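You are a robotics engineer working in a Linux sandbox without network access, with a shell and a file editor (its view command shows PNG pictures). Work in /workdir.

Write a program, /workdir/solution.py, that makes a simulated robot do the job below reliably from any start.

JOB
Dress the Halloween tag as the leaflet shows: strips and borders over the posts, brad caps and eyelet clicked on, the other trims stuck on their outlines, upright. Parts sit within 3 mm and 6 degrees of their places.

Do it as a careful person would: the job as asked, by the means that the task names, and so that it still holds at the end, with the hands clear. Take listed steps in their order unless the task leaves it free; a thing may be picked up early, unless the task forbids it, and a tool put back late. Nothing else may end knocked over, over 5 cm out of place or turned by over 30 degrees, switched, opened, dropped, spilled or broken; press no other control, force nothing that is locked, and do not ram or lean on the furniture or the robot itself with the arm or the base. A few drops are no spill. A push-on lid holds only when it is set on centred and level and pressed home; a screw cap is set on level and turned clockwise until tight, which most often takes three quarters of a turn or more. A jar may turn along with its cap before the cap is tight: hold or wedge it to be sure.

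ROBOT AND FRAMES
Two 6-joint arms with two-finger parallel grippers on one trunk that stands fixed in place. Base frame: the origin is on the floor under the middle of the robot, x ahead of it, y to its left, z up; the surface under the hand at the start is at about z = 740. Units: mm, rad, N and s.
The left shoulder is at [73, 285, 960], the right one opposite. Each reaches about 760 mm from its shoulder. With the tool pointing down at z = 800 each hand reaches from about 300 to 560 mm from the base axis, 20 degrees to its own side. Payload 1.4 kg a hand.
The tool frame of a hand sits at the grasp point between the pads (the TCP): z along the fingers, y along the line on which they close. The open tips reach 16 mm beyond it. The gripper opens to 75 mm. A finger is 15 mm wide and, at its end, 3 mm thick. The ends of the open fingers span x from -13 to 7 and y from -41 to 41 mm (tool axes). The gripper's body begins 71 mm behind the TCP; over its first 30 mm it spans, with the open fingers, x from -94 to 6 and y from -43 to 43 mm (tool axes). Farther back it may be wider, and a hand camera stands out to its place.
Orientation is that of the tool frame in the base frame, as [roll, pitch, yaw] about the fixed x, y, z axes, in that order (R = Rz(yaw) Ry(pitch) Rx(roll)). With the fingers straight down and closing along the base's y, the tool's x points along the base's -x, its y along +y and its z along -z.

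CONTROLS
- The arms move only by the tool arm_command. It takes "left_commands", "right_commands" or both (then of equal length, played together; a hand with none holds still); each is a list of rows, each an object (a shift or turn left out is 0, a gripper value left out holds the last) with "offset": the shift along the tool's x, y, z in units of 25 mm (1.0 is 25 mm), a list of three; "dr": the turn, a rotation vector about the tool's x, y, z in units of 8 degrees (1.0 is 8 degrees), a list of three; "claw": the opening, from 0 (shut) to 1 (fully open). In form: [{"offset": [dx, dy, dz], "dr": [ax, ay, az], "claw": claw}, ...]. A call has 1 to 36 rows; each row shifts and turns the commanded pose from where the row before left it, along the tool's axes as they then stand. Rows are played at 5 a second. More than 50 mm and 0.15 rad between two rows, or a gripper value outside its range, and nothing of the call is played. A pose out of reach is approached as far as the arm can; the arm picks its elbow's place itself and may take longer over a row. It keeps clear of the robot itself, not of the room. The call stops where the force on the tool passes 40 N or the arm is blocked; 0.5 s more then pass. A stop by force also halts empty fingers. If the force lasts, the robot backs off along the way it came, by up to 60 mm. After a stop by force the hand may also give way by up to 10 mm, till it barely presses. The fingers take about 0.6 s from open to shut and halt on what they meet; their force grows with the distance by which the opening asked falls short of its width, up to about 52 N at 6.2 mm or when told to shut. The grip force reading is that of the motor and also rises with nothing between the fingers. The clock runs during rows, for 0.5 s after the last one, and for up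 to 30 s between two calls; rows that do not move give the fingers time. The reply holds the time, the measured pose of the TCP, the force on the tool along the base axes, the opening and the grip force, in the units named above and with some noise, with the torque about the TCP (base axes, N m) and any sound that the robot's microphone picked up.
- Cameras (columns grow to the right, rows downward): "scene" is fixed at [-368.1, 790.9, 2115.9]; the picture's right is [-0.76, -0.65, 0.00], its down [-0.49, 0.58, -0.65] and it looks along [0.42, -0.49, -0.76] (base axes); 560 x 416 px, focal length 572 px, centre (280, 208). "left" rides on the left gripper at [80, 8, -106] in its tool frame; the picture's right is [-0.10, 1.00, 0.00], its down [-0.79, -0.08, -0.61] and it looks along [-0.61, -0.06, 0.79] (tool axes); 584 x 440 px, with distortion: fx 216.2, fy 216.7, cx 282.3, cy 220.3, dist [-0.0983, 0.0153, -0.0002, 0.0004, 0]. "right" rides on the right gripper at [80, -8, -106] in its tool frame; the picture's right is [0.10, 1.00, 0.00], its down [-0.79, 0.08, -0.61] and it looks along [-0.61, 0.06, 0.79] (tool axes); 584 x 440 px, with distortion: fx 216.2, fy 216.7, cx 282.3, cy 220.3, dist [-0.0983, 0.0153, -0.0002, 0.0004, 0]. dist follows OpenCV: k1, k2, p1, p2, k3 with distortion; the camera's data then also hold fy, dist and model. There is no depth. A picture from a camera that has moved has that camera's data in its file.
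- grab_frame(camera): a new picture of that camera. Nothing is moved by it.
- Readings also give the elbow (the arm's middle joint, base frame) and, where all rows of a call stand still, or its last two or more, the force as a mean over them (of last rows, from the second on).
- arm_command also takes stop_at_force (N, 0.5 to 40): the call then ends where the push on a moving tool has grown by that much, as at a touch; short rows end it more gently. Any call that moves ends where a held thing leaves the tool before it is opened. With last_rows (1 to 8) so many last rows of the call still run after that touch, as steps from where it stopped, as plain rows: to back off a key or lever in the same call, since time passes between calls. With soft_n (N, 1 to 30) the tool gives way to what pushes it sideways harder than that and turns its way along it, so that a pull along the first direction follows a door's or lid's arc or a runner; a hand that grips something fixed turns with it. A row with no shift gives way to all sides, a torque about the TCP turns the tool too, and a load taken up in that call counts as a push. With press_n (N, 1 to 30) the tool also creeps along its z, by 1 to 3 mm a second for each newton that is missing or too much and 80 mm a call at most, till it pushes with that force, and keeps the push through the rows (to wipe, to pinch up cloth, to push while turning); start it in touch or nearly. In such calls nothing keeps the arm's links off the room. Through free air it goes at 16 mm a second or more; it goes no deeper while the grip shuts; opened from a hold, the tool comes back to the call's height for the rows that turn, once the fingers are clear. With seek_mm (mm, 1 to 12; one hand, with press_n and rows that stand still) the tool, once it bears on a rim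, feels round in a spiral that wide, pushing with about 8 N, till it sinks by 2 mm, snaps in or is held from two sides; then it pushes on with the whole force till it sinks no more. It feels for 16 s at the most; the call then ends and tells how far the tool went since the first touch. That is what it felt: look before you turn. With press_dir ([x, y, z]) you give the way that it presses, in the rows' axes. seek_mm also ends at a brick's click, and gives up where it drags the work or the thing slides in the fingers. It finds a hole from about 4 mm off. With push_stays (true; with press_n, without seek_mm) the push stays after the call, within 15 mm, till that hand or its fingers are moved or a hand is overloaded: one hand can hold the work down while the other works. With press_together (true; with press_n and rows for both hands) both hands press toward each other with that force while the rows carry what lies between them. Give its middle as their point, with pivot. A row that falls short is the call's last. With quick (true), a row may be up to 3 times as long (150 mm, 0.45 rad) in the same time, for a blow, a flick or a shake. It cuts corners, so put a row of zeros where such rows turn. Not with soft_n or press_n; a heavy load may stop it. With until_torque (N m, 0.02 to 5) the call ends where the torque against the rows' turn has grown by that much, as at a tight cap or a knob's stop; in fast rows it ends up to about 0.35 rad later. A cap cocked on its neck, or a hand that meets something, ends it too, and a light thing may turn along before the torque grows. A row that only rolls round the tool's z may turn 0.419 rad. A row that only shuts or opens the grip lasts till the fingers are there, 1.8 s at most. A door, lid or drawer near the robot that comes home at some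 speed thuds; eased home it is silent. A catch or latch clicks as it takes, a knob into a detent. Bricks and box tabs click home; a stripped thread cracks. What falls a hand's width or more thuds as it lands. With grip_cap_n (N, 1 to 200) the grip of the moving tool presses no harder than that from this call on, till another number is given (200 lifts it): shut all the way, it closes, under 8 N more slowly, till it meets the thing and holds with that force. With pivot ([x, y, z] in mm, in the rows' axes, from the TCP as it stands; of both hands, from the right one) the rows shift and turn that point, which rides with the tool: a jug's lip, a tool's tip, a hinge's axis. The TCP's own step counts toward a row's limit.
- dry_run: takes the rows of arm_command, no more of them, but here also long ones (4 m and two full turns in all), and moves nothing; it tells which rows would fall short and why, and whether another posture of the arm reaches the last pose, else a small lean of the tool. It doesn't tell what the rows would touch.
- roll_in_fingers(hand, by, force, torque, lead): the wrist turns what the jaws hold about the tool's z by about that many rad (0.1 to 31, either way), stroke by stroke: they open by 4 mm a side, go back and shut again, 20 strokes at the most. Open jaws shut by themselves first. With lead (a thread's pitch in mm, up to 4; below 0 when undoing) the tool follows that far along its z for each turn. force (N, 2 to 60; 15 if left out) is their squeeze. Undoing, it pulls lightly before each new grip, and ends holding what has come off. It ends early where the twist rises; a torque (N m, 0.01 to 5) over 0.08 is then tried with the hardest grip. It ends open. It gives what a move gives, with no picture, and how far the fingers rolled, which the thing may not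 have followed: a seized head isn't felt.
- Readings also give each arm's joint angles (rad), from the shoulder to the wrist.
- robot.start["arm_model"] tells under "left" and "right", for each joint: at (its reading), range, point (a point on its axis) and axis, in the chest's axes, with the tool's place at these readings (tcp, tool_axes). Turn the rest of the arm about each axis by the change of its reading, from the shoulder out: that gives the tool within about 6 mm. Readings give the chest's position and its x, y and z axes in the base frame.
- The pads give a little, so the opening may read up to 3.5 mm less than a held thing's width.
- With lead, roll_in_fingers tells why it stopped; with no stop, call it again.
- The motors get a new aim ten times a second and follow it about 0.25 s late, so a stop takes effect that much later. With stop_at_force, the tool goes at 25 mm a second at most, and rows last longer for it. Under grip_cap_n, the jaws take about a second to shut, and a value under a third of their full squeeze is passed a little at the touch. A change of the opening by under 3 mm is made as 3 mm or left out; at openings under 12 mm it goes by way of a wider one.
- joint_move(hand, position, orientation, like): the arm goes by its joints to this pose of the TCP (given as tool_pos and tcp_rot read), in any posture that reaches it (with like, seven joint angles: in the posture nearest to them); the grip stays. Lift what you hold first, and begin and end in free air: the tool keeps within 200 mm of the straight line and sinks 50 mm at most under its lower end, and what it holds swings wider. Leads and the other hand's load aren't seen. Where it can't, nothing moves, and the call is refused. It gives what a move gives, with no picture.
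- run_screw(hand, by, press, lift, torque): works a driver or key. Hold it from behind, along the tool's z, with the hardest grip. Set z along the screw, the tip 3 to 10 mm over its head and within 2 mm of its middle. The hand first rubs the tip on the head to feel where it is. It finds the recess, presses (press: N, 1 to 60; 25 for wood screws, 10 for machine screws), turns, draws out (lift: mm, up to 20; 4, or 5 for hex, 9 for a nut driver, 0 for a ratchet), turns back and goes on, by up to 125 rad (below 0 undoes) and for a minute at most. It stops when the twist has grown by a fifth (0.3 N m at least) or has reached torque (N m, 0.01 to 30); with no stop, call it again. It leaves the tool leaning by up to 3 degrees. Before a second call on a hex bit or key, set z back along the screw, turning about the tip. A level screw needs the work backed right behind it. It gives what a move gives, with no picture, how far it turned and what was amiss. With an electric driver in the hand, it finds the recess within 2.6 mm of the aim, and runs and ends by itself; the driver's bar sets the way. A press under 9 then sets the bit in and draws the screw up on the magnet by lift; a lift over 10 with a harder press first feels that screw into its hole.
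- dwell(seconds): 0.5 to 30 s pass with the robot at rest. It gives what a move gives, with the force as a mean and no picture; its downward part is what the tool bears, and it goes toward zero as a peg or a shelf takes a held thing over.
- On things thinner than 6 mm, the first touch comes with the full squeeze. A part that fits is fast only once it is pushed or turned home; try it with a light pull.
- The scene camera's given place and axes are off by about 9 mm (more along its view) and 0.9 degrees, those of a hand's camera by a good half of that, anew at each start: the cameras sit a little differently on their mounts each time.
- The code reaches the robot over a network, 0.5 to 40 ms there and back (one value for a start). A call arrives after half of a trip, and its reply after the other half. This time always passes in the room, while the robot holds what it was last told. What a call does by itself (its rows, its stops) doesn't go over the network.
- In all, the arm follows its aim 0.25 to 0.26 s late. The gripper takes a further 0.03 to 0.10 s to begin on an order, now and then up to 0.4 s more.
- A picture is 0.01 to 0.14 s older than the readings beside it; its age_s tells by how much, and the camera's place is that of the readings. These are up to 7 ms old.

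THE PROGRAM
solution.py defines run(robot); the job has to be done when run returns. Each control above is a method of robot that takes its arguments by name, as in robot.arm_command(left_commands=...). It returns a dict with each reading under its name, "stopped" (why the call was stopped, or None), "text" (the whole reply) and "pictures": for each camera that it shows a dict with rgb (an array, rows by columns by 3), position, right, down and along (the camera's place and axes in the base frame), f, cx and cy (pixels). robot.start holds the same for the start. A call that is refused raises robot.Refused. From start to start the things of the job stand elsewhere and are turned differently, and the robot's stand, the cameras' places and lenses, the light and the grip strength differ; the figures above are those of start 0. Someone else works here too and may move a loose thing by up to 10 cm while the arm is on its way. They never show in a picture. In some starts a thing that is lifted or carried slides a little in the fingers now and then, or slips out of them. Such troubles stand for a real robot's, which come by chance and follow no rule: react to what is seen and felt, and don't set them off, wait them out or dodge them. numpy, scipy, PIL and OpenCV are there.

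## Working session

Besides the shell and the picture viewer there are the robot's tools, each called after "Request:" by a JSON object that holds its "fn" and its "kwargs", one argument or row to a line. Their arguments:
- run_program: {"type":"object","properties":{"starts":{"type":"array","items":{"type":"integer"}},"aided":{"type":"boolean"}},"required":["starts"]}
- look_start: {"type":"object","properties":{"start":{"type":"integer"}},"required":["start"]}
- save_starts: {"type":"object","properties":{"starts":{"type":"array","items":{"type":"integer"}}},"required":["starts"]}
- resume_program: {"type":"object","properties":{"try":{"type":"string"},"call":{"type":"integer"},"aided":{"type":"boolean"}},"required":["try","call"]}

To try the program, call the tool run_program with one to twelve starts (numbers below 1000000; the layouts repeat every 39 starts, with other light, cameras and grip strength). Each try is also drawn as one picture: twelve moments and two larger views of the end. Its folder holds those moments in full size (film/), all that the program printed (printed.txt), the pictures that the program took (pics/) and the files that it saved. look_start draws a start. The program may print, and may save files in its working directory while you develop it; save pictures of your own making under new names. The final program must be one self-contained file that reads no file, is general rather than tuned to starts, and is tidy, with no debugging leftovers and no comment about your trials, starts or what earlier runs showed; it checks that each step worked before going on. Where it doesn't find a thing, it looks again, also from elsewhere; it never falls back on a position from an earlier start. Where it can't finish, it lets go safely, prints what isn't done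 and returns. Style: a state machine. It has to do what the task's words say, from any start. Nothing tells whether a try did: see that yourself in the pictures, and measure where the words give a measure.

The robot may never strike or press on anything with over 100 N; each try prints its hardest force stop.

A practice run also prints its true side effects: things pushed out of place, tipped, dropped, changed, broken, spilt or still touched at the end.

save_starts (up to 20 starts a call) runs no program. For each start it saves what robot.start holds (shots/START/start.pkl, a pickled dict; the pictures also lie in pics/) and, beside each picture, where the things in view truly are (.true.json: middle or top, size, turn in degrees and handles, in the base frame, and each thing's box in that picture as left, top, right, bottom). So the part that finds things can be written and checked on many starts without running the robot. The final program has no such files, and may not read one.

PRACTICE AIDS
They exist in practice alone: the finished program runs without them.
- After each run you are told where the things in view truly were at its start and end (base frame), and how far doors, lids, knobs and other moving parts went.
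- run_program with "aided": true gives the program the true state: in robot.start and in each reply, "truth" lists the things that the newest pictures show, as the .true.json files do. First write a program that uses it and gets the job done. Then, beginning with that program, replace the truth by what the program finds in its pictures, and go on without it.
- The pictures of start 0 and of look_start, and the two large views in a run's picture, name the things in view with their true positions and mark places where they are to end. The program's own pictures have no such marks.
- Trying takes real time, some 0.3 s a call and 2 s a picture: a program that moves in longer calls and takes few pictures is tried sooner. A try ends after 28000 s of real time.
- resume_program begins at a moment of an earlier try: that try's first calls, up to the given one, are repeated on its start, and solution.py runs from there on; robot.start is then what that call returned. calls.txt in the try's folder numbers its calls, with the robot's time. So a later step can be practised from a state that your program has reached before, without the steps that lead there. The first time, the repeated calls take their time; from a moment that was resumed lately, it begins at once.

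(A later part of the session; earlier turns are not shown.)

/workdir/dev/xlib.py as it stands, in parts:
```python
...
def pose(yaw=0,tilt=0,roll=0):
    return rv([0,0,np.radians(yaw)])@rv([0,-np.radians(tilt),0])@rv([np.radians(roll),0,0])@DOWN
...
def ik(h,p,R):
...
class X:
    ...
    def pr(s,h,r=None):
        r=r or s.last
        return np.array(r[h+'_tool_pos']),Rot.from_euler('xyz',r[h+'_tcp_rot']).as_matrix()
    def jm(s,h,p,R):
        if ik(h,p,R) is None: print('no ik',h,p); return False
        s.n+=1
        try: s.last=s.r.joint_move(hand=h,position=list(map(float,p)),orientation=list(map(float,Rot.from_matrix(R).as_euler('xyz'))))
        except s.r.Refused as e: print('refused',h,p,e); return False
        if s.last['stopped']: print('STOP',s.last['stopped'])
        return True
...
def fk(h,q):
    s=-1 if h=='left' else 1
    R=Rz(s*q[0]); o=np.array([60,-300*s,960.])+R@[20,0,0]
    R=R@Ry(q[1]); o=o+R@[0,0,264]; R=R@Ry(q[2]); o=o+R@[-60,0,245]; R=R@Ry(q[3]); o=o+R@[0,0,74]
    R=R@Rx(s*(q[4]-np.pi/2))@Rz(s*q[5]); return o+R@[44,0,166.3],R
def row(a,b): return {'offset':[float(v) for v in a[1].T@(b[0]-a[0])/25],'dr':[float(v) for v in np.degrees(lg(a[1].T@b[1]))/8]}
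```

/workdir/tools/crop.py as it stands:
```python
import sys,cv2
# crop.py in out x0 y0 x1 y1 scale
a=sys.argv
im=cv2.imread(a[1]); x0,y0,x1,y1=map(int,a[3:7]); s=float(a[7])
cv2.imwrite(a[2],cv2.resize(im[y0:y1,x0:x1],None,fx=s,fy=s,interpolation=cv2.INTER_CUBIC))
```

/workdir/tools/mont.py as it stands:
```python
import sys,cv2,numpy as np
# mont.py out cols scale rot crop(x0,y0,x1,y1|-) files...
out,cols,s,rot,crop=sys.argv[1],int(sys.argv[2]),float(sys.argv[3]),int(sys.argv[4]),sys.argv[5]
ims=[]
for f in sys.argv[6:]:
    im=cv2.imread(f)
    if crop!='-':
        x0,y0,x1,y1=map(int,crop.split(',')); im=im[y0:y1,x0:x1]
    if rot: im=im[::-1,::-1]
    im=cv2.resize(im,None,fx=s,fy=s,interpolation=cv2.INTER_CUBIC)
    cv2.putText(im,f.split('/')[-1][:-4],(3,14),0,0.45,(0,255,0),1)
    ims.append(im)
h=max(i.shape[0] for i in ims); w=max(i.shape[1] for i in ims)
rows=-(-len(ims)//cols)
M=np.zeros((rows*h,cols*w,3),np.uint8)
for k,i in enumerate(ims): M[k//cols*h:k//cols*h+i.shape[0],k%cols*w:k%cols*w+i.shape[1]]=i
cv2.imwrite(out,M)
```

```bash
cd /workdir; python3 -c "import matplotlib" ; cat > tools/plt.py <<'E'
import numpy as np, cv2
def plot(series,w=380,h=300,title=''):
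    im=np.full((h,w,3),255,np.uint8)
    X=np.concatenate([s[0] for s in series]); Y=np.concatenate([s[1] for s in series])
    x0,x1,y0,y1=X.min(),X.max()+1e-9,Y.min(),Y.max()+1e-9
    f=lambda x,y:(int(10+(x-x0)/(x1-x0)*(w-20)),int(h-10-(y-y0)/(y1-y0)*(h-30)))
    if y0<0<y1: cv2.line(im,f(x0,0),f(x1,0),(200,200,200))
    if x0<0<x1: cv2.line(im,f(0,y0),f(0,y1),(200,200,200))
    for k,s in enumerate(series):
        c=[(200,0,0),(0,0,220),(0,150,0),(0,150,200)][k%4]; p=[f(a,b) for a,b in zip(s[0],s[1])]
        for q in p: cv2.circle(im,q,2,c,-1)
        if len(s)<3:
            for a,b in zip(p,p[1:]): cv2.line(im,a,b,c)
    cv2.putText(im,f'{title} x[{x0:.3g},{x1:.3g}] y[{y0:.3g},{y1:.3g}]',(4,12),0,.42,(0,0,0),1)
    return im
def sheet(f,ims,cols):
    while len(ims)%cols: ims.append(ims[0]*0)
    cv2.imwrite(f,np.vstack([np.hstack(ims[i:i+cols]) for i in range(0,len(ims),cols)]))
E
cat > tools/fr.py <<'E'
import sys,pickle; sys.path.insert(0,'tools')
from plt import *
o=pickle.load(open(sys.argv[1],'rb')); ims=[]
d=np.array([r[1] for r in o])*1000; tag=np.array([r[0] for r in o])
for h in ('left','right'):
    q=np.array([r[2][h] for r in o])*1000; k=tag=='tri'; r=np.where(tag=='rand')[0]
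    for j in range(6): ims.append(plot([(d[k,j],(d-q)[k,j]),(d[r,j]-q[r-1,j],(d-q)[r,j],0)],title=f'{h} j{j}'))
    r=np.where(tag=='hold')[0]; print((q[r]-q[r-1]).round(1))
sheet('tmp/a.png',ims,3)
E
python3 tools/fr.py runs/006_start0/fr.pkl; P=runs/006_start0/pics; python3 tools/mont.py tmp/b.png 3 0.9 1 0,0,584,260 $(ls $P/*_left.png $P/*_right.png| grep -v 000_)
```

```text
[[ 0.   0.2 -0.2 -1.8  0.9  0.9]
 [ 0.2  1.2 -1.   1.7 -0.7  0.2]
 [-0.1  0.3 -0.9  0.6  0.  -0.1]
 [-0.1  1.2 -1.5  1.2 -0.4 -0.2]
 [ 0.7  0.5 -0.9  1.2  1.9 -1.3]]
[[ 0.   0.   0.   0.   0.   0. ]
 [-1.8  0.6 -1.4  0.8  0.  -0.8]
 [ 1.3 -0.9  0.8 -1.7  2.3 -0.7]
 [-0.7  1.8 -2.9  0.1  0.1  1.3]
 [-0.   0.5 -0.3 -0.2  0.  -0. ]]Traceback (most recent call last):
  File "<string>", line 1, in <module>
    import matplotlib
ModuleNotFoundError: No module named 'matplotlib'
```

View /workdir/tmp/a.png

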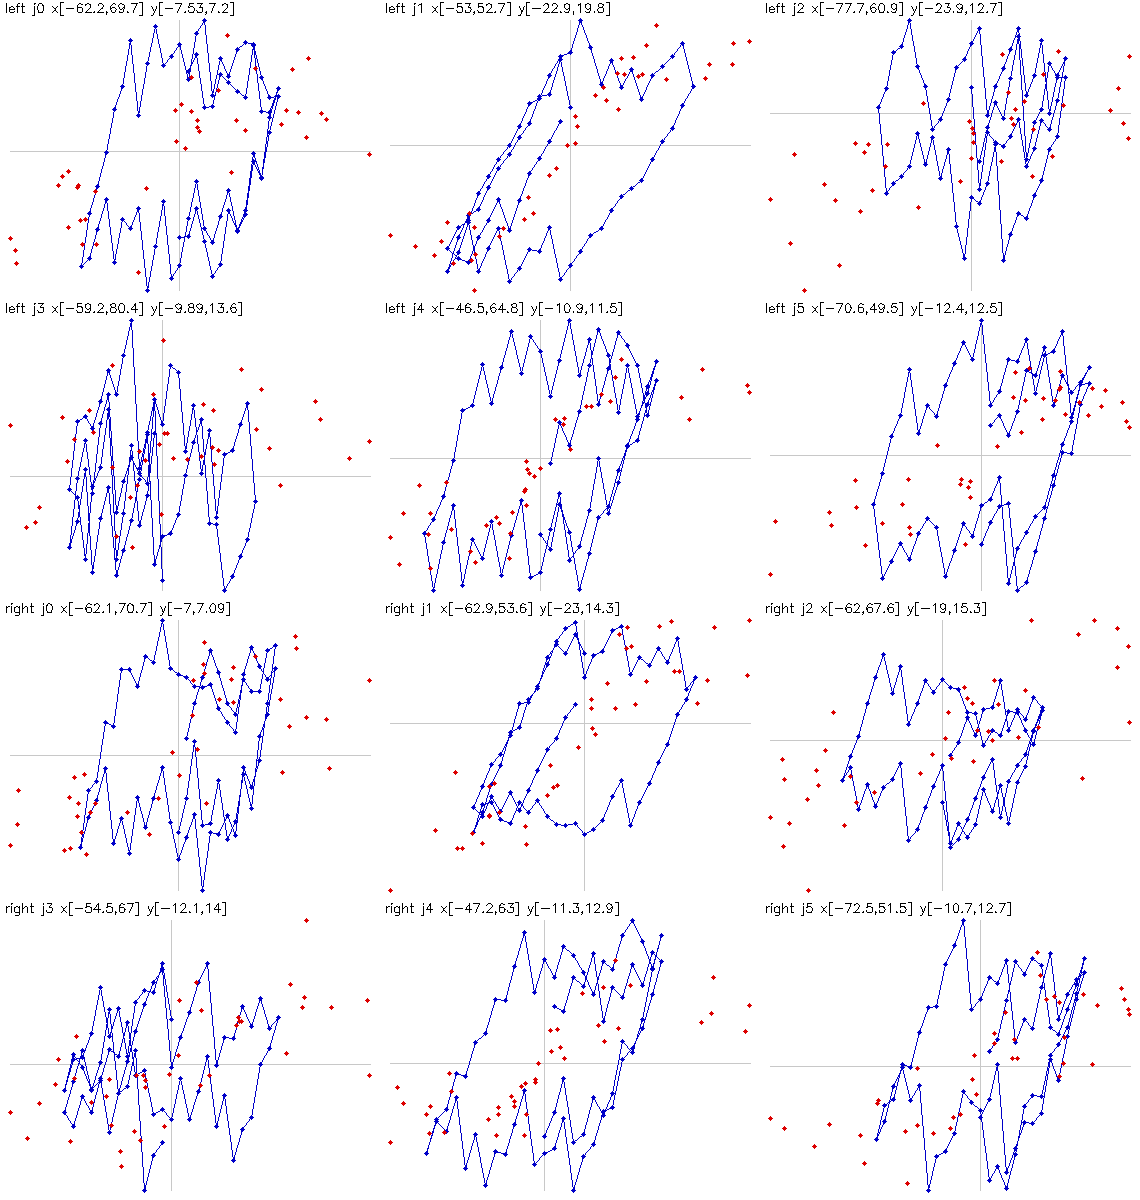

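View /workdir/tmp/b.png

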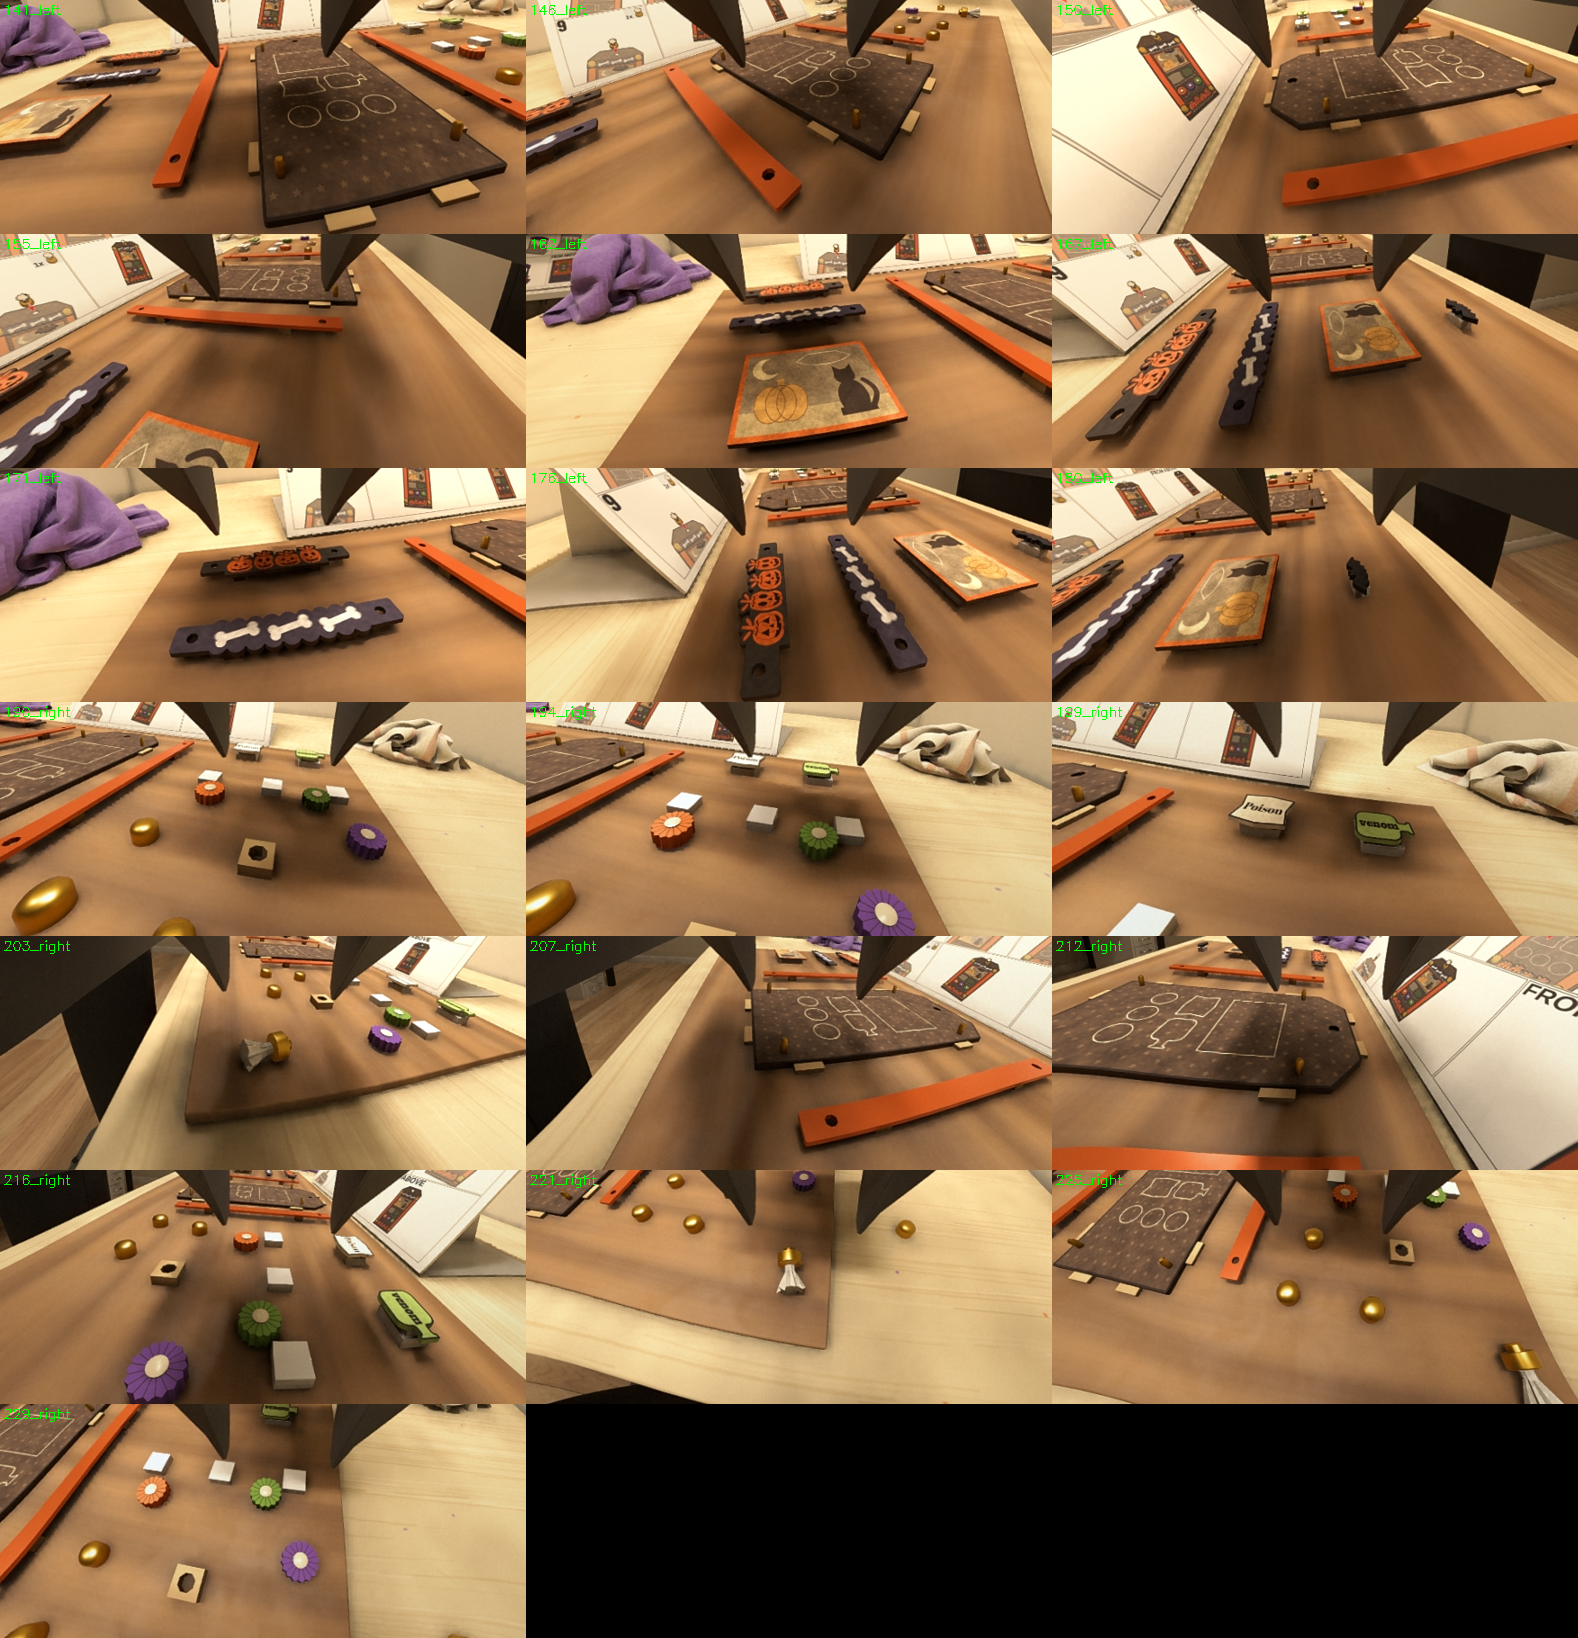

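```bash
cd /workdir; cat > dev/e4.py <<'E'
def run(robot):
    T0=time.time()
    x=X(robot); out=[]
    cur={}
    for h,p in (('right',[380,-250,860]),('left',[440,120,840])):
        x.jm(h,p,pose()); cur[h]=ik(h,np.array(p,float),pose())
    q0=dict(cur)
    rng=np.random.default_rng(int(robot.start['left_tool_pos'][1]*10))
    DB=np.array([5,16,11,8,9,9])*1e-3
    def go(ds):
        k={}
        for h in cur:
            qs=[cur[h]]+[q0[h]+d for d in ds]; k[h+'_commands']=[row(fk(h,a),fk(h,b)) for a,b in zip(qs,qs[1:])]; cur[h]=qs[-1]
        x.last=robot.arm_command(**k)
        return {h:ik(h,*x.pr(h))-q0[h]-ds[-1] for h in cur}
    d=np.zeros(6)
    for i in range(12):
        for m,n in ((0,0),(1.5,6),(2.5,6),(1.5,12),(2.5,12),(2,20)):
            d0=d; d=rng.uniform(-.025,.025,6)
            ds=[d]+[d+DB*m*(1-k/n*0.85)*(-1)**k for k in range(n)]+[d]
            e=go(ds); out.append((m,n,d0,d,e))
    pickle.dump(out,open('fr.pkl','wb'))
    print(T0,time.time(),x.last['t'])
E
cat dev/xlib.py dev/e4.py > solution.py; P=runs/006_start0/pics; python3 tools/crop.py $P/141_left.png tmp/1.png 230 30 330 110 6;  python3 tools/crop.py $P/203_right.png tmp/2.png 250 95 350 175 6; python3 tools/crop.py $P/190_right.png tmp/3.png 380 70 480 150 6; python3 tools/crop.py $P/221_right.png tmp/4.png 240 110 340 190 6;python3 tools/crop.py $P/190_right.png tmp/5.png 150 50 330 130 4; python3 tools/crop.py $P/212_right.png tmp/6.png 250 60 350 170 5; python3 tools/mont.py tmp/a.png 2 1 1 - tmp/[1-6].png
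```

```text
(no output)
```

Request:
{"fn": "run_program", "kwargs": {
  "starts": [0,1,39]
}}

```text
start 0: the program crashed; ended at 5 s after 5 calls; force stops 0; side effects: none; picture: runs/007_start0/film.png
truly, at the start (base frame, mm): glitter strip middle [390.0, 90.0, 757.0], turned -90.0 degrees; glitter strip middle [390.0, -120.0, 757.0], turned -90.0 degrees; pumpkin border middle [490.0, 215.0, 757.0], turned -90.0 degrees; bone border middle [425.0, 215.0, 757.0], turned -90.0 degrees; cat picture middle [350.0, 215.0, 759.0], turned -90.0 degrees; poison label middle [485.0, -205.0, 760.0], turned -90.0 degrees; venom label middle [485.0, -285.0, 760.0], turned -90.0 degrees; paper rosette middle [383.0, -196.0, 755.0], turned -39.0 degrees; paper rosette middle [352.0, -312.0, 755.0], turned -60.0 degrees; paper rosette middle [395.0, -284.0, 755.0], turned -72.0 degrees; chipboard bat middle [266.0, 215.0, 760.0], turned -90.0 degrees; brad cap middle [284.0, -222.0, 754.0], turned 178.0 degrees; brad cap middle [287.0, -164.0, 754.0], turned 36.0 degrees; brad cap middle [333.0, -174.0, 754.0], turned 35.0 degrees; brad cap middle [313.0, -414.0, 746.0], turned 134.0 degrees; tufted eyelet middle [256.0, -314.0, 757.0], turned -168.0 degrees
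truly, at the end (base frame, mm): glitter strip middle [390.0, 90.0, 757.0], turned -90.0 degrees; glitter strip middle [390.0, -120.0, 757.0], turned -90.0 degrees; pumpkin border middle [490.0, 215.0, 757.0], turned -90.0 degrees; bone border middle [425.0, 215.0, 757.0], turned -90.0 degrees; cat picture middle [350.0, 215.0, 759.0], turned -90.0 degrees; poison label middle [485.0, -205.0, 760.0], turned -90.0 degrees; venom label middle [485.0, -285.0, 760.0], turned -90.0 degrees; paper rosette middle [383.0, -196.0, 755.0], turned -39.0 degrees; paper rosette middle [352.0, -312.0, 755.0], turned -60.0 degrees; paper rosette middle [395.0, -284.0, 755.0], turned -72.0 degrees; chipboard bat middle [266.0, 215.0, 760.0], turned -90.0 degrees; brad cap middle [284.0, -222.0, 754.0], turned 178.0 degrees; brad cap middle [287.0, -164.0, 754.0], turned 36.0 degrees; brad cap middle [333.0, -174.0, 754.0], turned 35.0 degrees; brad cap middle [313.0, -414.0, 746.0], turned 134.0 degrees; tufted eyelet middle [256.0, -314.0, 757.0], turned -168.0 degrees
Traceback (most recent call last):
  File "solution.py", line 76, in run
    e=go(ds); out.append((m,n,d0,d,e))
  File "solution.py", line 69, in go
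    x.last=robot.arm_command(**k)
           ~~~~~~~~~~~~~~~~~^^^^^
Refused: row 3 steps farther than a row can; nothing moved

start 1: the program crashed; ended at 5 s after 5 calls; force stops 0; side effects: none; picture: runs/007_start1/film.png
truly, at the start (base frame, mm): glitter strip middle [490.0, 90.0, 757.0], turned -90.0 degrees; glitter strip middle [490.0, -120.0, 757.0], turned -90.0 degrees; pumpkin border middle [590.0, 215.0, 757.0], turned -90.0 degrees; bone border middle [525.0, 215.0, 757.0], turned -90.0 degrees; cat picture middle [450.0, 215.0, 759.0], turned -90.0 degrees; poison label middle [585.0, -205.0, 760.0], turned -90.0 degrees; venom label middle [585.0, -285.0, 760.0], turned -90.0 degrees; paper rosette middle [461.0, -214.0, 755.0], turned -107.0 degrees; paper rosette middle [510.0, -245.0, 763.0], turned -90.0 degrees; paper rosette middle [469.0, -293.0, 755.0], turned -46.0 degrees; chipboard bat middle [366.0, 215.0, 760.0], turned -90.0 degrees; brad cap middle [398.0, -302.0, 754.0], turned -24.0 degrees; brad cap middle [403.0, -247.0, 754.0], turned -5.0 degrees; brad cap middle [352.0, -143.0, 754.0], turned -141.0 degrees; brad cap middle [287.0, -314.0, 746.0], turned -93.0 degrees; tufted eyelet middle [339.0, -43.0, 757.0], turned -45.0 degrees
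truly, at the end (base frame, mm): glitter strip middle [490.0, 90.0, 757.0], turned -90.0 degrees; glitter strip middle [490.0, -120.0, 757.0], turned -90.0 degrees; pumpkin border middle [590.0, 215.0, 757.0], turned -90.0 degrees; bone border middle [525.0, 215.0, 757.0], turned -90.0 degrees; cat picture middle [450.0, 215.0, 759.0], turned -90.0 degrees; poison label middle [585.0, -205.0, 760.0], turned -90.0 degrees; venom label middle [585.0, -285.0, 760.0], turned -90.0 degrees; paper rosette middle [461.0, -214.0, 755.0], turned -107.0 degrees; paper rosette middle [510.0, -245.0, 763.0], turned -90.0 degrees; paper rosette middle [469.0, -293.0, 755.0], turned -46.0 degrees; chipboard bat middle [366.0, 215.0, 760.0], turned -90.0 degrees; brad cap middle [398.0, -302.0, 754.0], turned -24.0 degrees; brad cap middle [403.0, -247.0, 754.0], turned -5.0 degrees; brad cap middle [352.0, -143.0, 754.0], turned -141.0 degrees; brad cap middle [287.0, -314.0, 746.0], turned -93.0 degrees; tufted eyelet middle [339.0, -43.0, 757.0], turned -45.0 degrees
Traceback (most recent call last):
  File "solution.py", line 76, in run
    e=go(ds); out.append((m,n,d0,d,e))
  File "solution.py", line 69, in go
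    x.last=robot.arm_command(**k)
           ~~~~~~~~~~~~~~~~~^^^^^
Refused: row 3 steps farther than a row can; nothing moved

start 39: the program crashed; ended at 5 s after 5 calls; force stops 0; side effects: none; picture: runs/007_start39/film.png
truly, at the start (base frame, mm): glitter strip middle [390.0, 90.0, 757.0], turned -90.0 degrees; glitter strip middle [390.0, -120.0, 757.0], turned -90.0 degrees; pumpkin border middle [490.0, 215.0, 757.0], turned -90.0 degrees; bone border middle [425.0, 215.0, 757.0], turned -90.0 degrees; cat picture middle [350.0, 215.0, 759.0], turned -90.0 degrees; poison label middle [485.0, -205.0, 760.0], turned -90.0 degrees; venom label middle [485.0, -285.0, 760.0], turned -90.0 degrees; paper rosette middle [383.0, -196.0, 755.0], turned -39.0 degrees; paper rosette middle [352.0, -312.0, 755.0], turned -60.0 degrees; paper rosette middle [395.0, -284.0, 755.0], turned -73.0 degrees; chipboard bat middle [266.0, 215.0, 760.0], turned -90.0 degrees; brad cap middle [284.0, -222.0, 754.0], turned 178.0 degrees; brad cap middle [287.0, -164.0, 754.0], turned 36.0 degrees; brad cap middle [333.0, -174.0, 754.0], turned 35.0 degrees; brad cap middle [313.0, -414.0, 746.0], turned 134.0 degrees; tufted eyelet middle [256.0, -314.0, 757.0], turned -168.0 degrees
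truly, at the end (base frame, mm): glitter strip middle [390.0, 90.0, 757.0], turned -90.0 degrees; glitter strip middle [390.0, -120.0, 757.0], turned -90.0 degrees; pumpkin border middle [490.0, 215.0, 757.0], turned -90.0 degrees; bone border middle [425.0, 215.0, 757.0], turned -90.0 degrees; cat picture middle [350.0, 215.0, 759.0], turned -90.0 degrees; poison label middle [485.0, -205.0, 760.0], turned -90.0 degrees; venom label middle [485.0, -285.0, 760.0], turned -90.0 degrees; paper rosette middle [383.0, -196.0, 755.0], turned -39.0 degrees; paper rosette middle [352.0, -312.0, 755.0], turned -60.0 degrees; paper rosette middle [395.0, -284.0, 755.0], turned -73.0 degrees; chipboard bat middle [266.0, 215.0, 760.0], turned -90.0 degrees; brad cap middle [284.0, -222.0, 754.0], turned 178.0 degrees; brad cap middle [287.0, -164.0, 754.0], turned 36.0 degrees; brad cap middle [333.0, -174.0, 754.0], turned 35.0 degrees; brad cap middle [313.0, -414.0, 746.0], turned 134.0 degrees; tufted eyelet middle [256.0, -314.0, 757.0], turned -168.0 degrees
Traceback (most recent call last):
  File "solution.py", line 76, in run
    e=go(ds); out.append((m,n,d0,d,e))
  File "solution.py", line 69, in go
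    x.last=robot.arm_command(**k)
           ~~~~~~~~~~~~~~~~~^^^^^
Refused: row 3 steps farther than a row can; nothing moved
```

View /workdir/tmp/a.png

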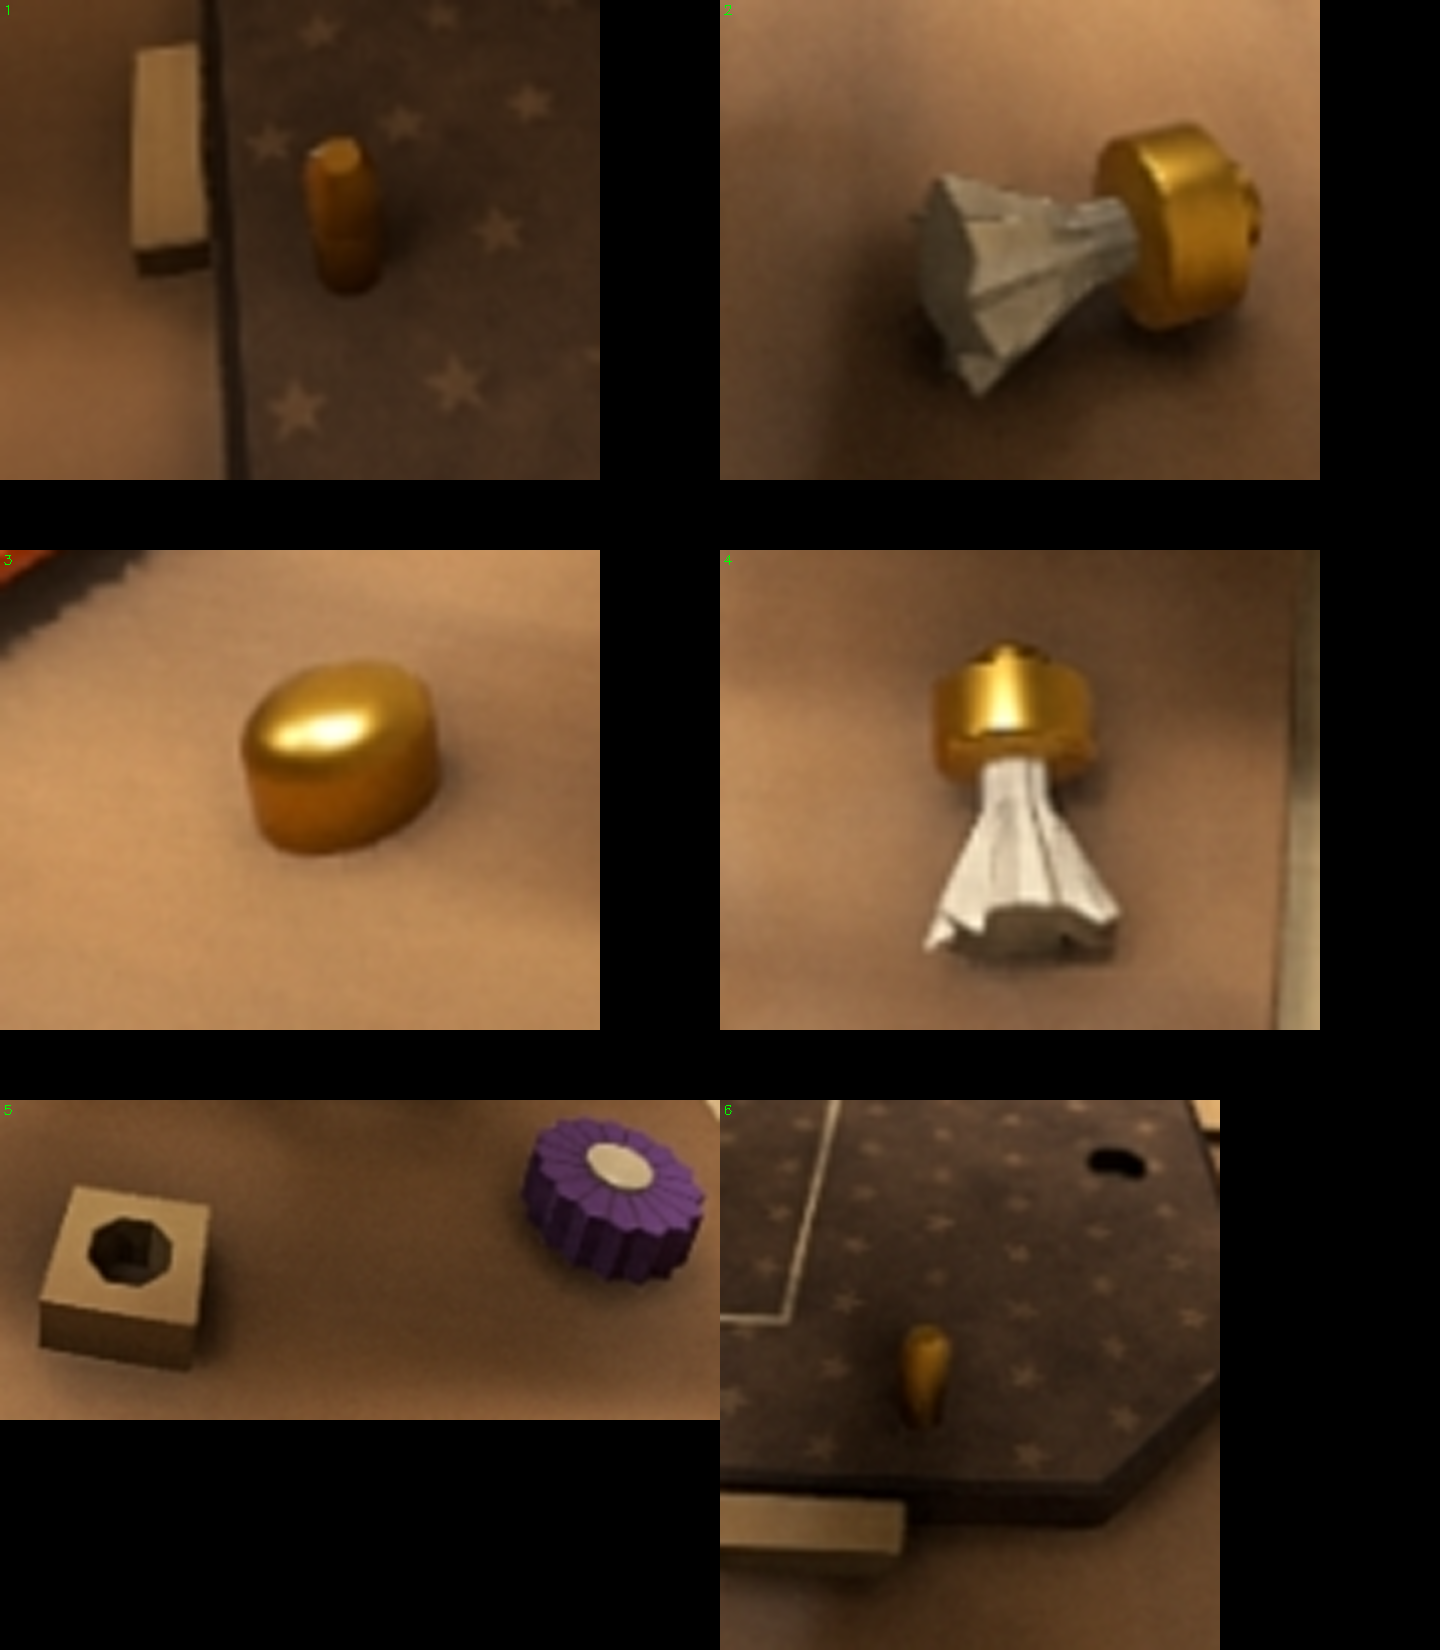

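```bash
cd /workdir; sed -i 's/DB=np.array(\[5,16,11,8,9,9\])/DB=np.array([5,16,-11,-8,9,9])/' dev/e4.py; cat dev/xlib.py dev/e4.py > solution.py
```

```text
(no output)
```

Request:
{"fn": "run_program", "kwargs": {
  "starts": [0,1,39]
}}

```text
start 0: the program ran to its end; ended at 204 s after 74 calls; force stops 0; side effects: none; picture: runs/008_start0/film.png
truly, at the start (base frame, mm): glitter strip middle [390.0, 90.0, 757.0], turned -90.0 degrees; glitter strip middle [390.0, -120.0, 757.0], turned -90.0 degrees; pumpkin border middle [490.0, 215.0, 757.0], turned -90.0 degrees; bone border middle [425.0, 215.0, 757.0], turned -90.0 degrees; cat picture middle [350.0, 215.0, 759.0], turned -90.0 degrees; poison label middle [485.0, -205.0, 760.0], turned -90.0 degrees; venom label middle [485.0, -285.0, 760.0], turned -90.0 degrees; paper rosette middle [383.0, -196.0, 755.0], turned -39.0 degrees; paper rosette middle [352.0, -312.0, 755.0], turned -60.0 degrees; paper rosette middle [395.0, -284.0, 755.0], turned -72.0 degrees; chipboard bat middle [266.0, 215.0, 760.0], turned -90.0 degrees; brad cap middle [284.0, -222.0, 754.0], turned 178.0 degrees; brad cap middle [287.0, -164.0, 754.0], turned 36.0 degrees; brad cap middle [333.0, -174.0, 754.0], turned 35.0 degrees; brad cap middle [313.0, -414.0, 746.0], turned 134.0 degrees; tufted eyelet middle [256.0, -314.0, 757.0], turned -168.0 degrees
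truly, at the end (base frame, mm): glitter strip middle [390.0, 90.0, 757.0], turned -90.0 degrees; glitter strip middle [390.0, -120.0, 757.0], turned -90.0 degrees; pumpkin border middle [490.0, 215.0, 757.0], turned -90.0 degrees; bone border middle [425.0, 215.0, 757.0], turned -90.0 degrees; cat picture middle [350.0, 215.0, 759.0], turned -90.0 degrees; poison label middle [485.0, -205.0, 760.0], turned -90.0 degrees; venom label middle [485.0, -285.0, 760.0], turned -90.0 degrees; paper rosette middle [383.0, -196.0, 755.0], turned -39.0 degrees; paper rosette middle [352.0, -312.0, 755.0], turned -60.0 degrees; paper rosette middle [395.0, -284.0, 755.0], turned -72.0 degrees; chipboard bat middle [266.0, 215.0, 760.0], turned -90.0 degrees; brad cap middle [284.0, -222.0, 754.0], turned 178.0 degrees; brad cap middle [287.0, -164.0, 754.0], turned 36.0 degrees; brad cap middle [333.0, -174.0, 754.0], turned 35.0 degrees; brad cap middle [313.0, -414.0, 746.0], turned 134.0 degrees; tufted eyelet middle [256.0, -314.0, 757.0], turned -168.0 degrees
1798260326.4445214 1798260508.515173 204.4

start 1: the program ran to its end; ended at 203 s after 74 calls; force stops 0; side effects: none; picture: runs/008_start1/film.png
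truly, at the start (base frame, mm): glitter strip middle [490.0, 90.0, 757.0], turned -90.0 degrees; glitter strip middle [490.0, -120.0, 757.0], turned -90.0 degrees; pumpkin border middle [590.0, 215.0, 757.0], turned -90.0 degrees; bone border middle [525.0, 215.0, 757.0], turned -90.0 degrees; cat picture middle [450.0, 215.0, 759.0], turned -90.0 degrees; poison label middle [585.0, -205.0, 760.0], turned -90.0 degrees; venom label middle [585.0, -285.0, 760.0], turned -90.0 degrees; paper rosette middle [461.0, -214.0, 755.0], turned -107.0 degrees; paper rosette middle [510.0, -245.0, 763.0], turned -90.0 degrees; paper rosette middle [469.0, -293.0, 755.0], turned -46.0 degrees; chipboard bat middle [366.0, 215.0, 760.0], turned -90.0 degrees; brad cap middle [398.0, -302.0, 754.0], turned -24.0 degrees; brad cap middle [403.0, -247.0, 754.0], turned -5.0 degrees; brad cap middle [352.0, -143.0, 754.0], turned -141.0 degrees; brad cap middle [287.0, -314.0, 746.0], turned -93.0 degrees; tufted eyelet middle [339.0, -43.0, 757.0], turned -45.0 degrees
truly, at the end (base frame, mm): glitter strip middle [490.0, 90.0, 757.0], turned -90.0 degrees; glitter strip middle [490.0, -120.0, 757.0], turned -90.0 degrees; pumpkin border middle [590.0, 215.0, 757.0], turned -90.0 degrees; bone border middle [525.0, 215.0, 757.0], turned -90.0 degrees; cat picture middle [450.0, 215.0, 759.0], turned -90.0 degrees; poison label middle [585.0, -205.0, 760.0], turned -90.0 degrees; venom label middle [585.0, -285.0, 760.0], turned -90.0 degrees; paper rosette middle [461.0, -214.0, 755.0], turned -107.0 degrees; paper rosette middle [510.0, -245.0, 763.0], turned -90.0 degrees; paper rosette middle [469.0, -293.0, 755.0], turned -46.0 degrees; chipboard bat middle [366.0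, 215.0, 760.0], turned -90.0 degrees; brad cap middle [398.0, -302.0, 754.0], turned -24.0 degrees; brad cap middle [403.0, -247.0, 754.0], turned -5.0 degrees; brad cap middle [352.0, -143.0, 754.0], turned -141.0 degrees; brad cap middle [287.0, -314.0, 746.0], turned -93.0 degrees; tufted eyelet middle [339.0, -43.0, 757.0], turned -45.0 degrees
1798260327.9237645 1798260502.5665371 202.7

start 39: the program ran to its end; ended at 206 s after 74 calls; force stops 0; side effects: none; picture: runs/008_start39/film.png
truly, at the start (base frame, mm): glitter strip middle [390.0, 90.0, 757.0], turned -90.0 degrees; glitter strip middle [390.0, -120.0, 757.0], turned -90.0 degrees; pumpkin border middle [490.0, 215.0, 757.0], turned -90.0 degrees; bone border middle [425.0, 215.0, 757.0], turned -90.0 degrees; cat picture middle [350.0, 215.0, 759.0], turned -90.0 degrees; poison label middle [485.0, -205.0, 760.0], turned -90.0 degrees; venom label middle [485.0, -285.0, 760.0], turned -90.0 degrees; paper rosette middle [383.0, -196.0, 755.0], turned -39.0 degrees; paper rosette middle [352.0, -312.0, 755.0], turned -60.0 degrees; paper rosette middle [395.0, -284.0, 755.0], turned -73.0 degrees; chipboard bat middle [266.0, 215.0, 760.0], turned -90.0 degrees; brad cap middle [284.0, -222.0, 754.0], turned 178.0 degrees; brad cap middle [287.0, -164.0, 754.0], turned 36.0 degrees; brad cap middle [333.0, -174.0, 754.0], turned 35.0 degrees; brad cap middle [313.0, -414.0, 746.0], turned 134.0 degrees; tufted eyelet middle [256.0, -314.0, 757.0], turned -168.0 degrees
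truly, at the end (base frame, mm): glitter strip middle [390.0, 90.0, 757.0], turned -90.0 degrees; glitter strip middle [390.0, -120.0, 757.0], turned -90.0 degrees; pumpkin border middle [490.0, 215.0, 757.0], turned -90.0 degrees; bone border middle [425.0, 215.0, 757.0], turned -90.0 degrees; cat picture middle [350.0, 215.0, 759.0], turned -90.0 degrees; poison label middle [485.0, -205.0, 760.0], turned -90.0 degrees; venom label middle [485.0, -285.0, 760.0], turned -90.0 degrees; paper rosette middle [383.0, -196.0, 755.0], turned -39.0 degrees; paper rosette middle [352.0, -312.0, 755.0], turned -60.0 degrees; paper rosette middle [395.0, -284.0, 755.0], turned -73.0 degrees; chipboard bat middle [266.0, 215.0, 760.0], turned -90.0 degrees; brad cap middle [284.0, -222.0, 754.0], turned 178.0 degrees; brad cap middle [287.0, -164.0, 754.0], turned 36.0 degrees; brad cap middle [333.0, -174.0, 754.0], turned 35.0 degrees; brad cap middle [313.0, -414.0, 746.0], turned 134.0 degrees; tufted eyelet middle [256.0, -314.0, 757.0], turned -168.0 degrees
1798260325.7525735 1798260509.0654874 205.5
```

```bash
cd /workdir; cat runs/008_*/printed.txt; cat > tools/fr2.py <<'E'
import sys,pickle,glob; sys.path.insert(0,'dev')
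from xlib import *
for f in sorted(glob.glob(sys.argv[1]+'*/fr.pkl')):
    o=pickle.load(open(f,'rb')); print(f)
    for h in ('left','right'):
      for key in sorted(set((r[0],r[1]) for r in o)):
        e=np.array([r[4][h] for r in o if (r[0],r[1])==key])*1000
        print(' ',h,key,'mean',e.mean(0).round(1),'std',e.std(0).round(1))
E
python3 tools/fr2.py runs/008
```

```text
1798260326.4445214 1798260508.515173 204.4
1798260327.9237645 1798260502.5665371 202.7
1798260325.7525735 1798260509.0654874 205.5
runs/008_start0/fr.pkl
  left (0, 0) mean [ 0.1  6.4 -8.   4.7 -0.1  0.9] std [2.9 7.7 9.3 7.  4.7 5.1]
  left (1.5, 6) mean [-0.3  7.  -6.8  5.7 -1.6  1.2] std [0.8 3.6 8.1 6.  1.6 2.6]
  left (1.5, 12) mean [-0.2  5.3 -5.5  4.5 -0.9  1. ] std [1.1 1.9 5.9 4.1 1.4 2.2]
  left (2, 20) mean [-0.3  6.5 -8.4  6.8 -1.   1. ] std [1.  2.7 5.4 3.3 1.  1.6]
  left (2.5, 6) mean [-0.2  6.3 -5.7  5.9 -0.8  0.9] std [1.3 2.8 6.4 4.2 1.8 2.2]
  left (2.5, 12) mean [-0.2  7.1 -8.8  8.  -0.4  1.9] std [1.2 3.4 8.2 4.8 1.5 2.9]
  right (0, 0) mean [-0.6  3.4 -2.7  1.   1.5 -0.1] std [3.1 6.9 6.9 5.3 5.4 5.3]
  right (1.5, 6) mean [-0.6  6.1 -4.   2.3  0.5  1.3] std [1.  3.5 3.5 2.6 1.5 2.1]
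  right (1.5, 12) mean [-0.5  5.5 -2.9  2.4  1.3  0.9] std [1.1 2.3 3.2 2.1 1.1 2.3]
  right (2, 20) mean [-0.6  6.1 -4.   3.   0.7  0.3] std [1.4 2.  3.1 2.3 1.1 1.8]
  right (2.5, 6) mean [-0.1  5.1 -4.3  4.3  1.2  0.3] std [1.6 2.7 3.5 3.5 1.7 2.8]
  right (2.5, 12) mean [-0.2  6.1 -4.1  3.1  1.4  1.2] std [1.5 2.4 3.5 2.3 1.6 3. ]
runs/008_start1/fr.pkl
  left (0, 0) mean [ 0.3 -3.9  0.9  2.3 -2.8  3.3] std [ 4.5 10.   7.6  4.5  4.7  5.6]
  left (1.5, 6) mean [ 1.1  0.5  4.1 -0.8  0.2  1.6] std [1.1 4.1 5.3 4.2 2.5 2.1]
  left (1.5, 12) mean [ 0.4 -1.9  5.5 -0.3  0.6  1.7] std [1.1 2.9 4.1 3.2 1.8 2.8]
  left (2, 20) mean [ 1.2 -1.5  3.6  0.7 -0.8  1.6] std [1.6 3.2 5.8 4.2 1.4 2.7]
  left (2.5, 6) mean [ 0.3 -0.8  5.8  0.1  0.1  0.9] std [1.9 2.4 2.8 3.8 1.7 2.7]
  left (2.5, 12) mean [ 1.4 -1.1  5.9 -0.8  0.1  0.1] std [1.6 3.1 4.1 2.9 1.2 2.1]
  right (0, 0) mean [ 3.  -0.2  0.1 -0.3 -4.5  5.4] std [ 4.6 10.6  7.4  3.8  5.4  5. ]
  right (1.5, 6) mean [ 4.2  3.   1.5  0.3 -0.3  4.9] std [2.4 2.1 3.1 2.8 1.4 2.9]
  right (1.5, 12) mean [ 3.6  2.2  1.6 -1.3  0.   4.5] std [2.6 2.4 3.1 3.2 1.9 4.2]
  right (2, 20) mean [ 4.8  3.   0.9 -1.  -0.2  5.4] std [2.4 1.7 2.5 3.2 1.9 4.6]
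  right (2.5, 6) mean [ 4.6  2.1  2.1  0.2 -1.9  4.3] std [2.5 2.4 4.2 3.  2.1 2.6]
  right (2.5, 12) mean [ 4.7  1.4  2.6 -1.6 -0.3  5.3] std [2.8 2.  2.1 2.2 1.4 3.4]
runs/008_start39/fr.pkl
  left (0, 0) mean [-1.4  4.   1.4  0.6 -1.  -0.9] std [ 3.8 13.4  6.1  4.4  3.8  5.9]
  left (1.5, 6) mean [-1.9  0.2  3.7 -0.3 -0.2 -0.4] std [2.  4.4 5.6 3.4 1.8 2.2]
  left (1.5, 12) mean [-1.9  0.8  4.3 -2.3  0.6 -0.2] std [2.5 3.4 4.8 3.4 0.9 2.4]
  left (2, 20) mean [-2.  -0.   3.3 -0.2  0.5  0.7] std [2.2 3.8 5.4 3.7 1.4 3.2]
  left (2.5, 6) mean [-2.2  0.9  3.2 -0.2 -1.6 -0.8] std [2.1 3.8 5.8 3.8 1.5 1.4]
  left (2.5, 12) mean [-1.3 -0.7  3.8 -0.2  0.2  0.7] std [1.8 3.2 6.4 3.8 1.8 2.8]
  right (0, 0) mean [ 0.6  2.8  4.3 -0.6 -1.2  0.8] std [2.6 9.6 5.  5.9 4.  5.4]
  right (1.5, 6) mean [ 0.7  2.4  2.9 -0.8  0.1  3.2] std [1.7 1.6 2.4 2.6 1.4 3.5]
  right (1.5, 12) mean [ 0.9  1.   3.9 -1.9 -0.1  3. ] std [1.9 2.1 2.7 2.6 1.5 3.5]
  right (2, 20) mean [ 1.   1.4  4.1 -1.8  0.3  4.3] std [2.1 2.3 3.2 2.9 1.6 2.9]
  right (2.5, 6) mean [ 1.   1.2  5.2 -1.4 -1.2  2.6] std [1.4 2.9 3.7 1.9 1.9 3.6]
  right (2.5, 12) mean [ 1.1  1.8  2.1 -0.1 -0.5  2.6] std [1.4 1.8 2.1 1.9 1.5 2. ]
```

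```bash
cd /workdir; cat > tools/fr3.py <<'E'
import sys,pickle,glob; sys.path.insert(0,'dev'); sys.path.insert(0,'tools')
from xlib import *
from plt import *
ims=[]
for f in sorted(glob.glob(sys.argv[1]+'*/fr.pkl'))[:2]:
    o=[r for r in pickle.load(open(f,'rb')) if r[0]>0]
    for h,p in (('right',[380,-250,860]),('left',[440,120,840])):
        q0=ik(h,np.array(p,float),pose())
        e=np.array([r[4][h] for r in o]); d=np.array([r[3] for r in o])
        c=np.array([fk(h,q0+a+b)[0]-fk(h,q0+a)[0] for a,b in zip(d,e)]); print(h,q0,c.mean(0),c.std(0))
        for j in (0,1,2,3): ims.append(plot([((d+e)[:,j]*1e3,e[:,j]*1e3,0)],300,200,title=f'{h} j{j}'))
        ims.append(plot([(np.arange(len(c)),c[:,k]) for k in range(3)],300,200))
sheet('tmp/a.png',ims,5)
E
python3 tools/fr3.py runs/008
```

```text
right [0.14 0.45 1.76 0.93 1.57 0.14] [ 0.04 -0.26 -0.9 ] [0.7  0.45 0.61]
left [0.4  0.83 1.21 1.1  1.57 0.4 ] [-0.17 -0.03 -0.88] [0.82 0.68 1.08]
right [0.14 0.45 1.76 0.93 1.57 0.14] [-0.88  1.61 -1.06] [0.69 1.08 0.56]
left [0.4  0.83 1.21 1.1  1.57 0.4 ] [-1.37  0.13 -0.65] [0.62 0.73 1.22]
```

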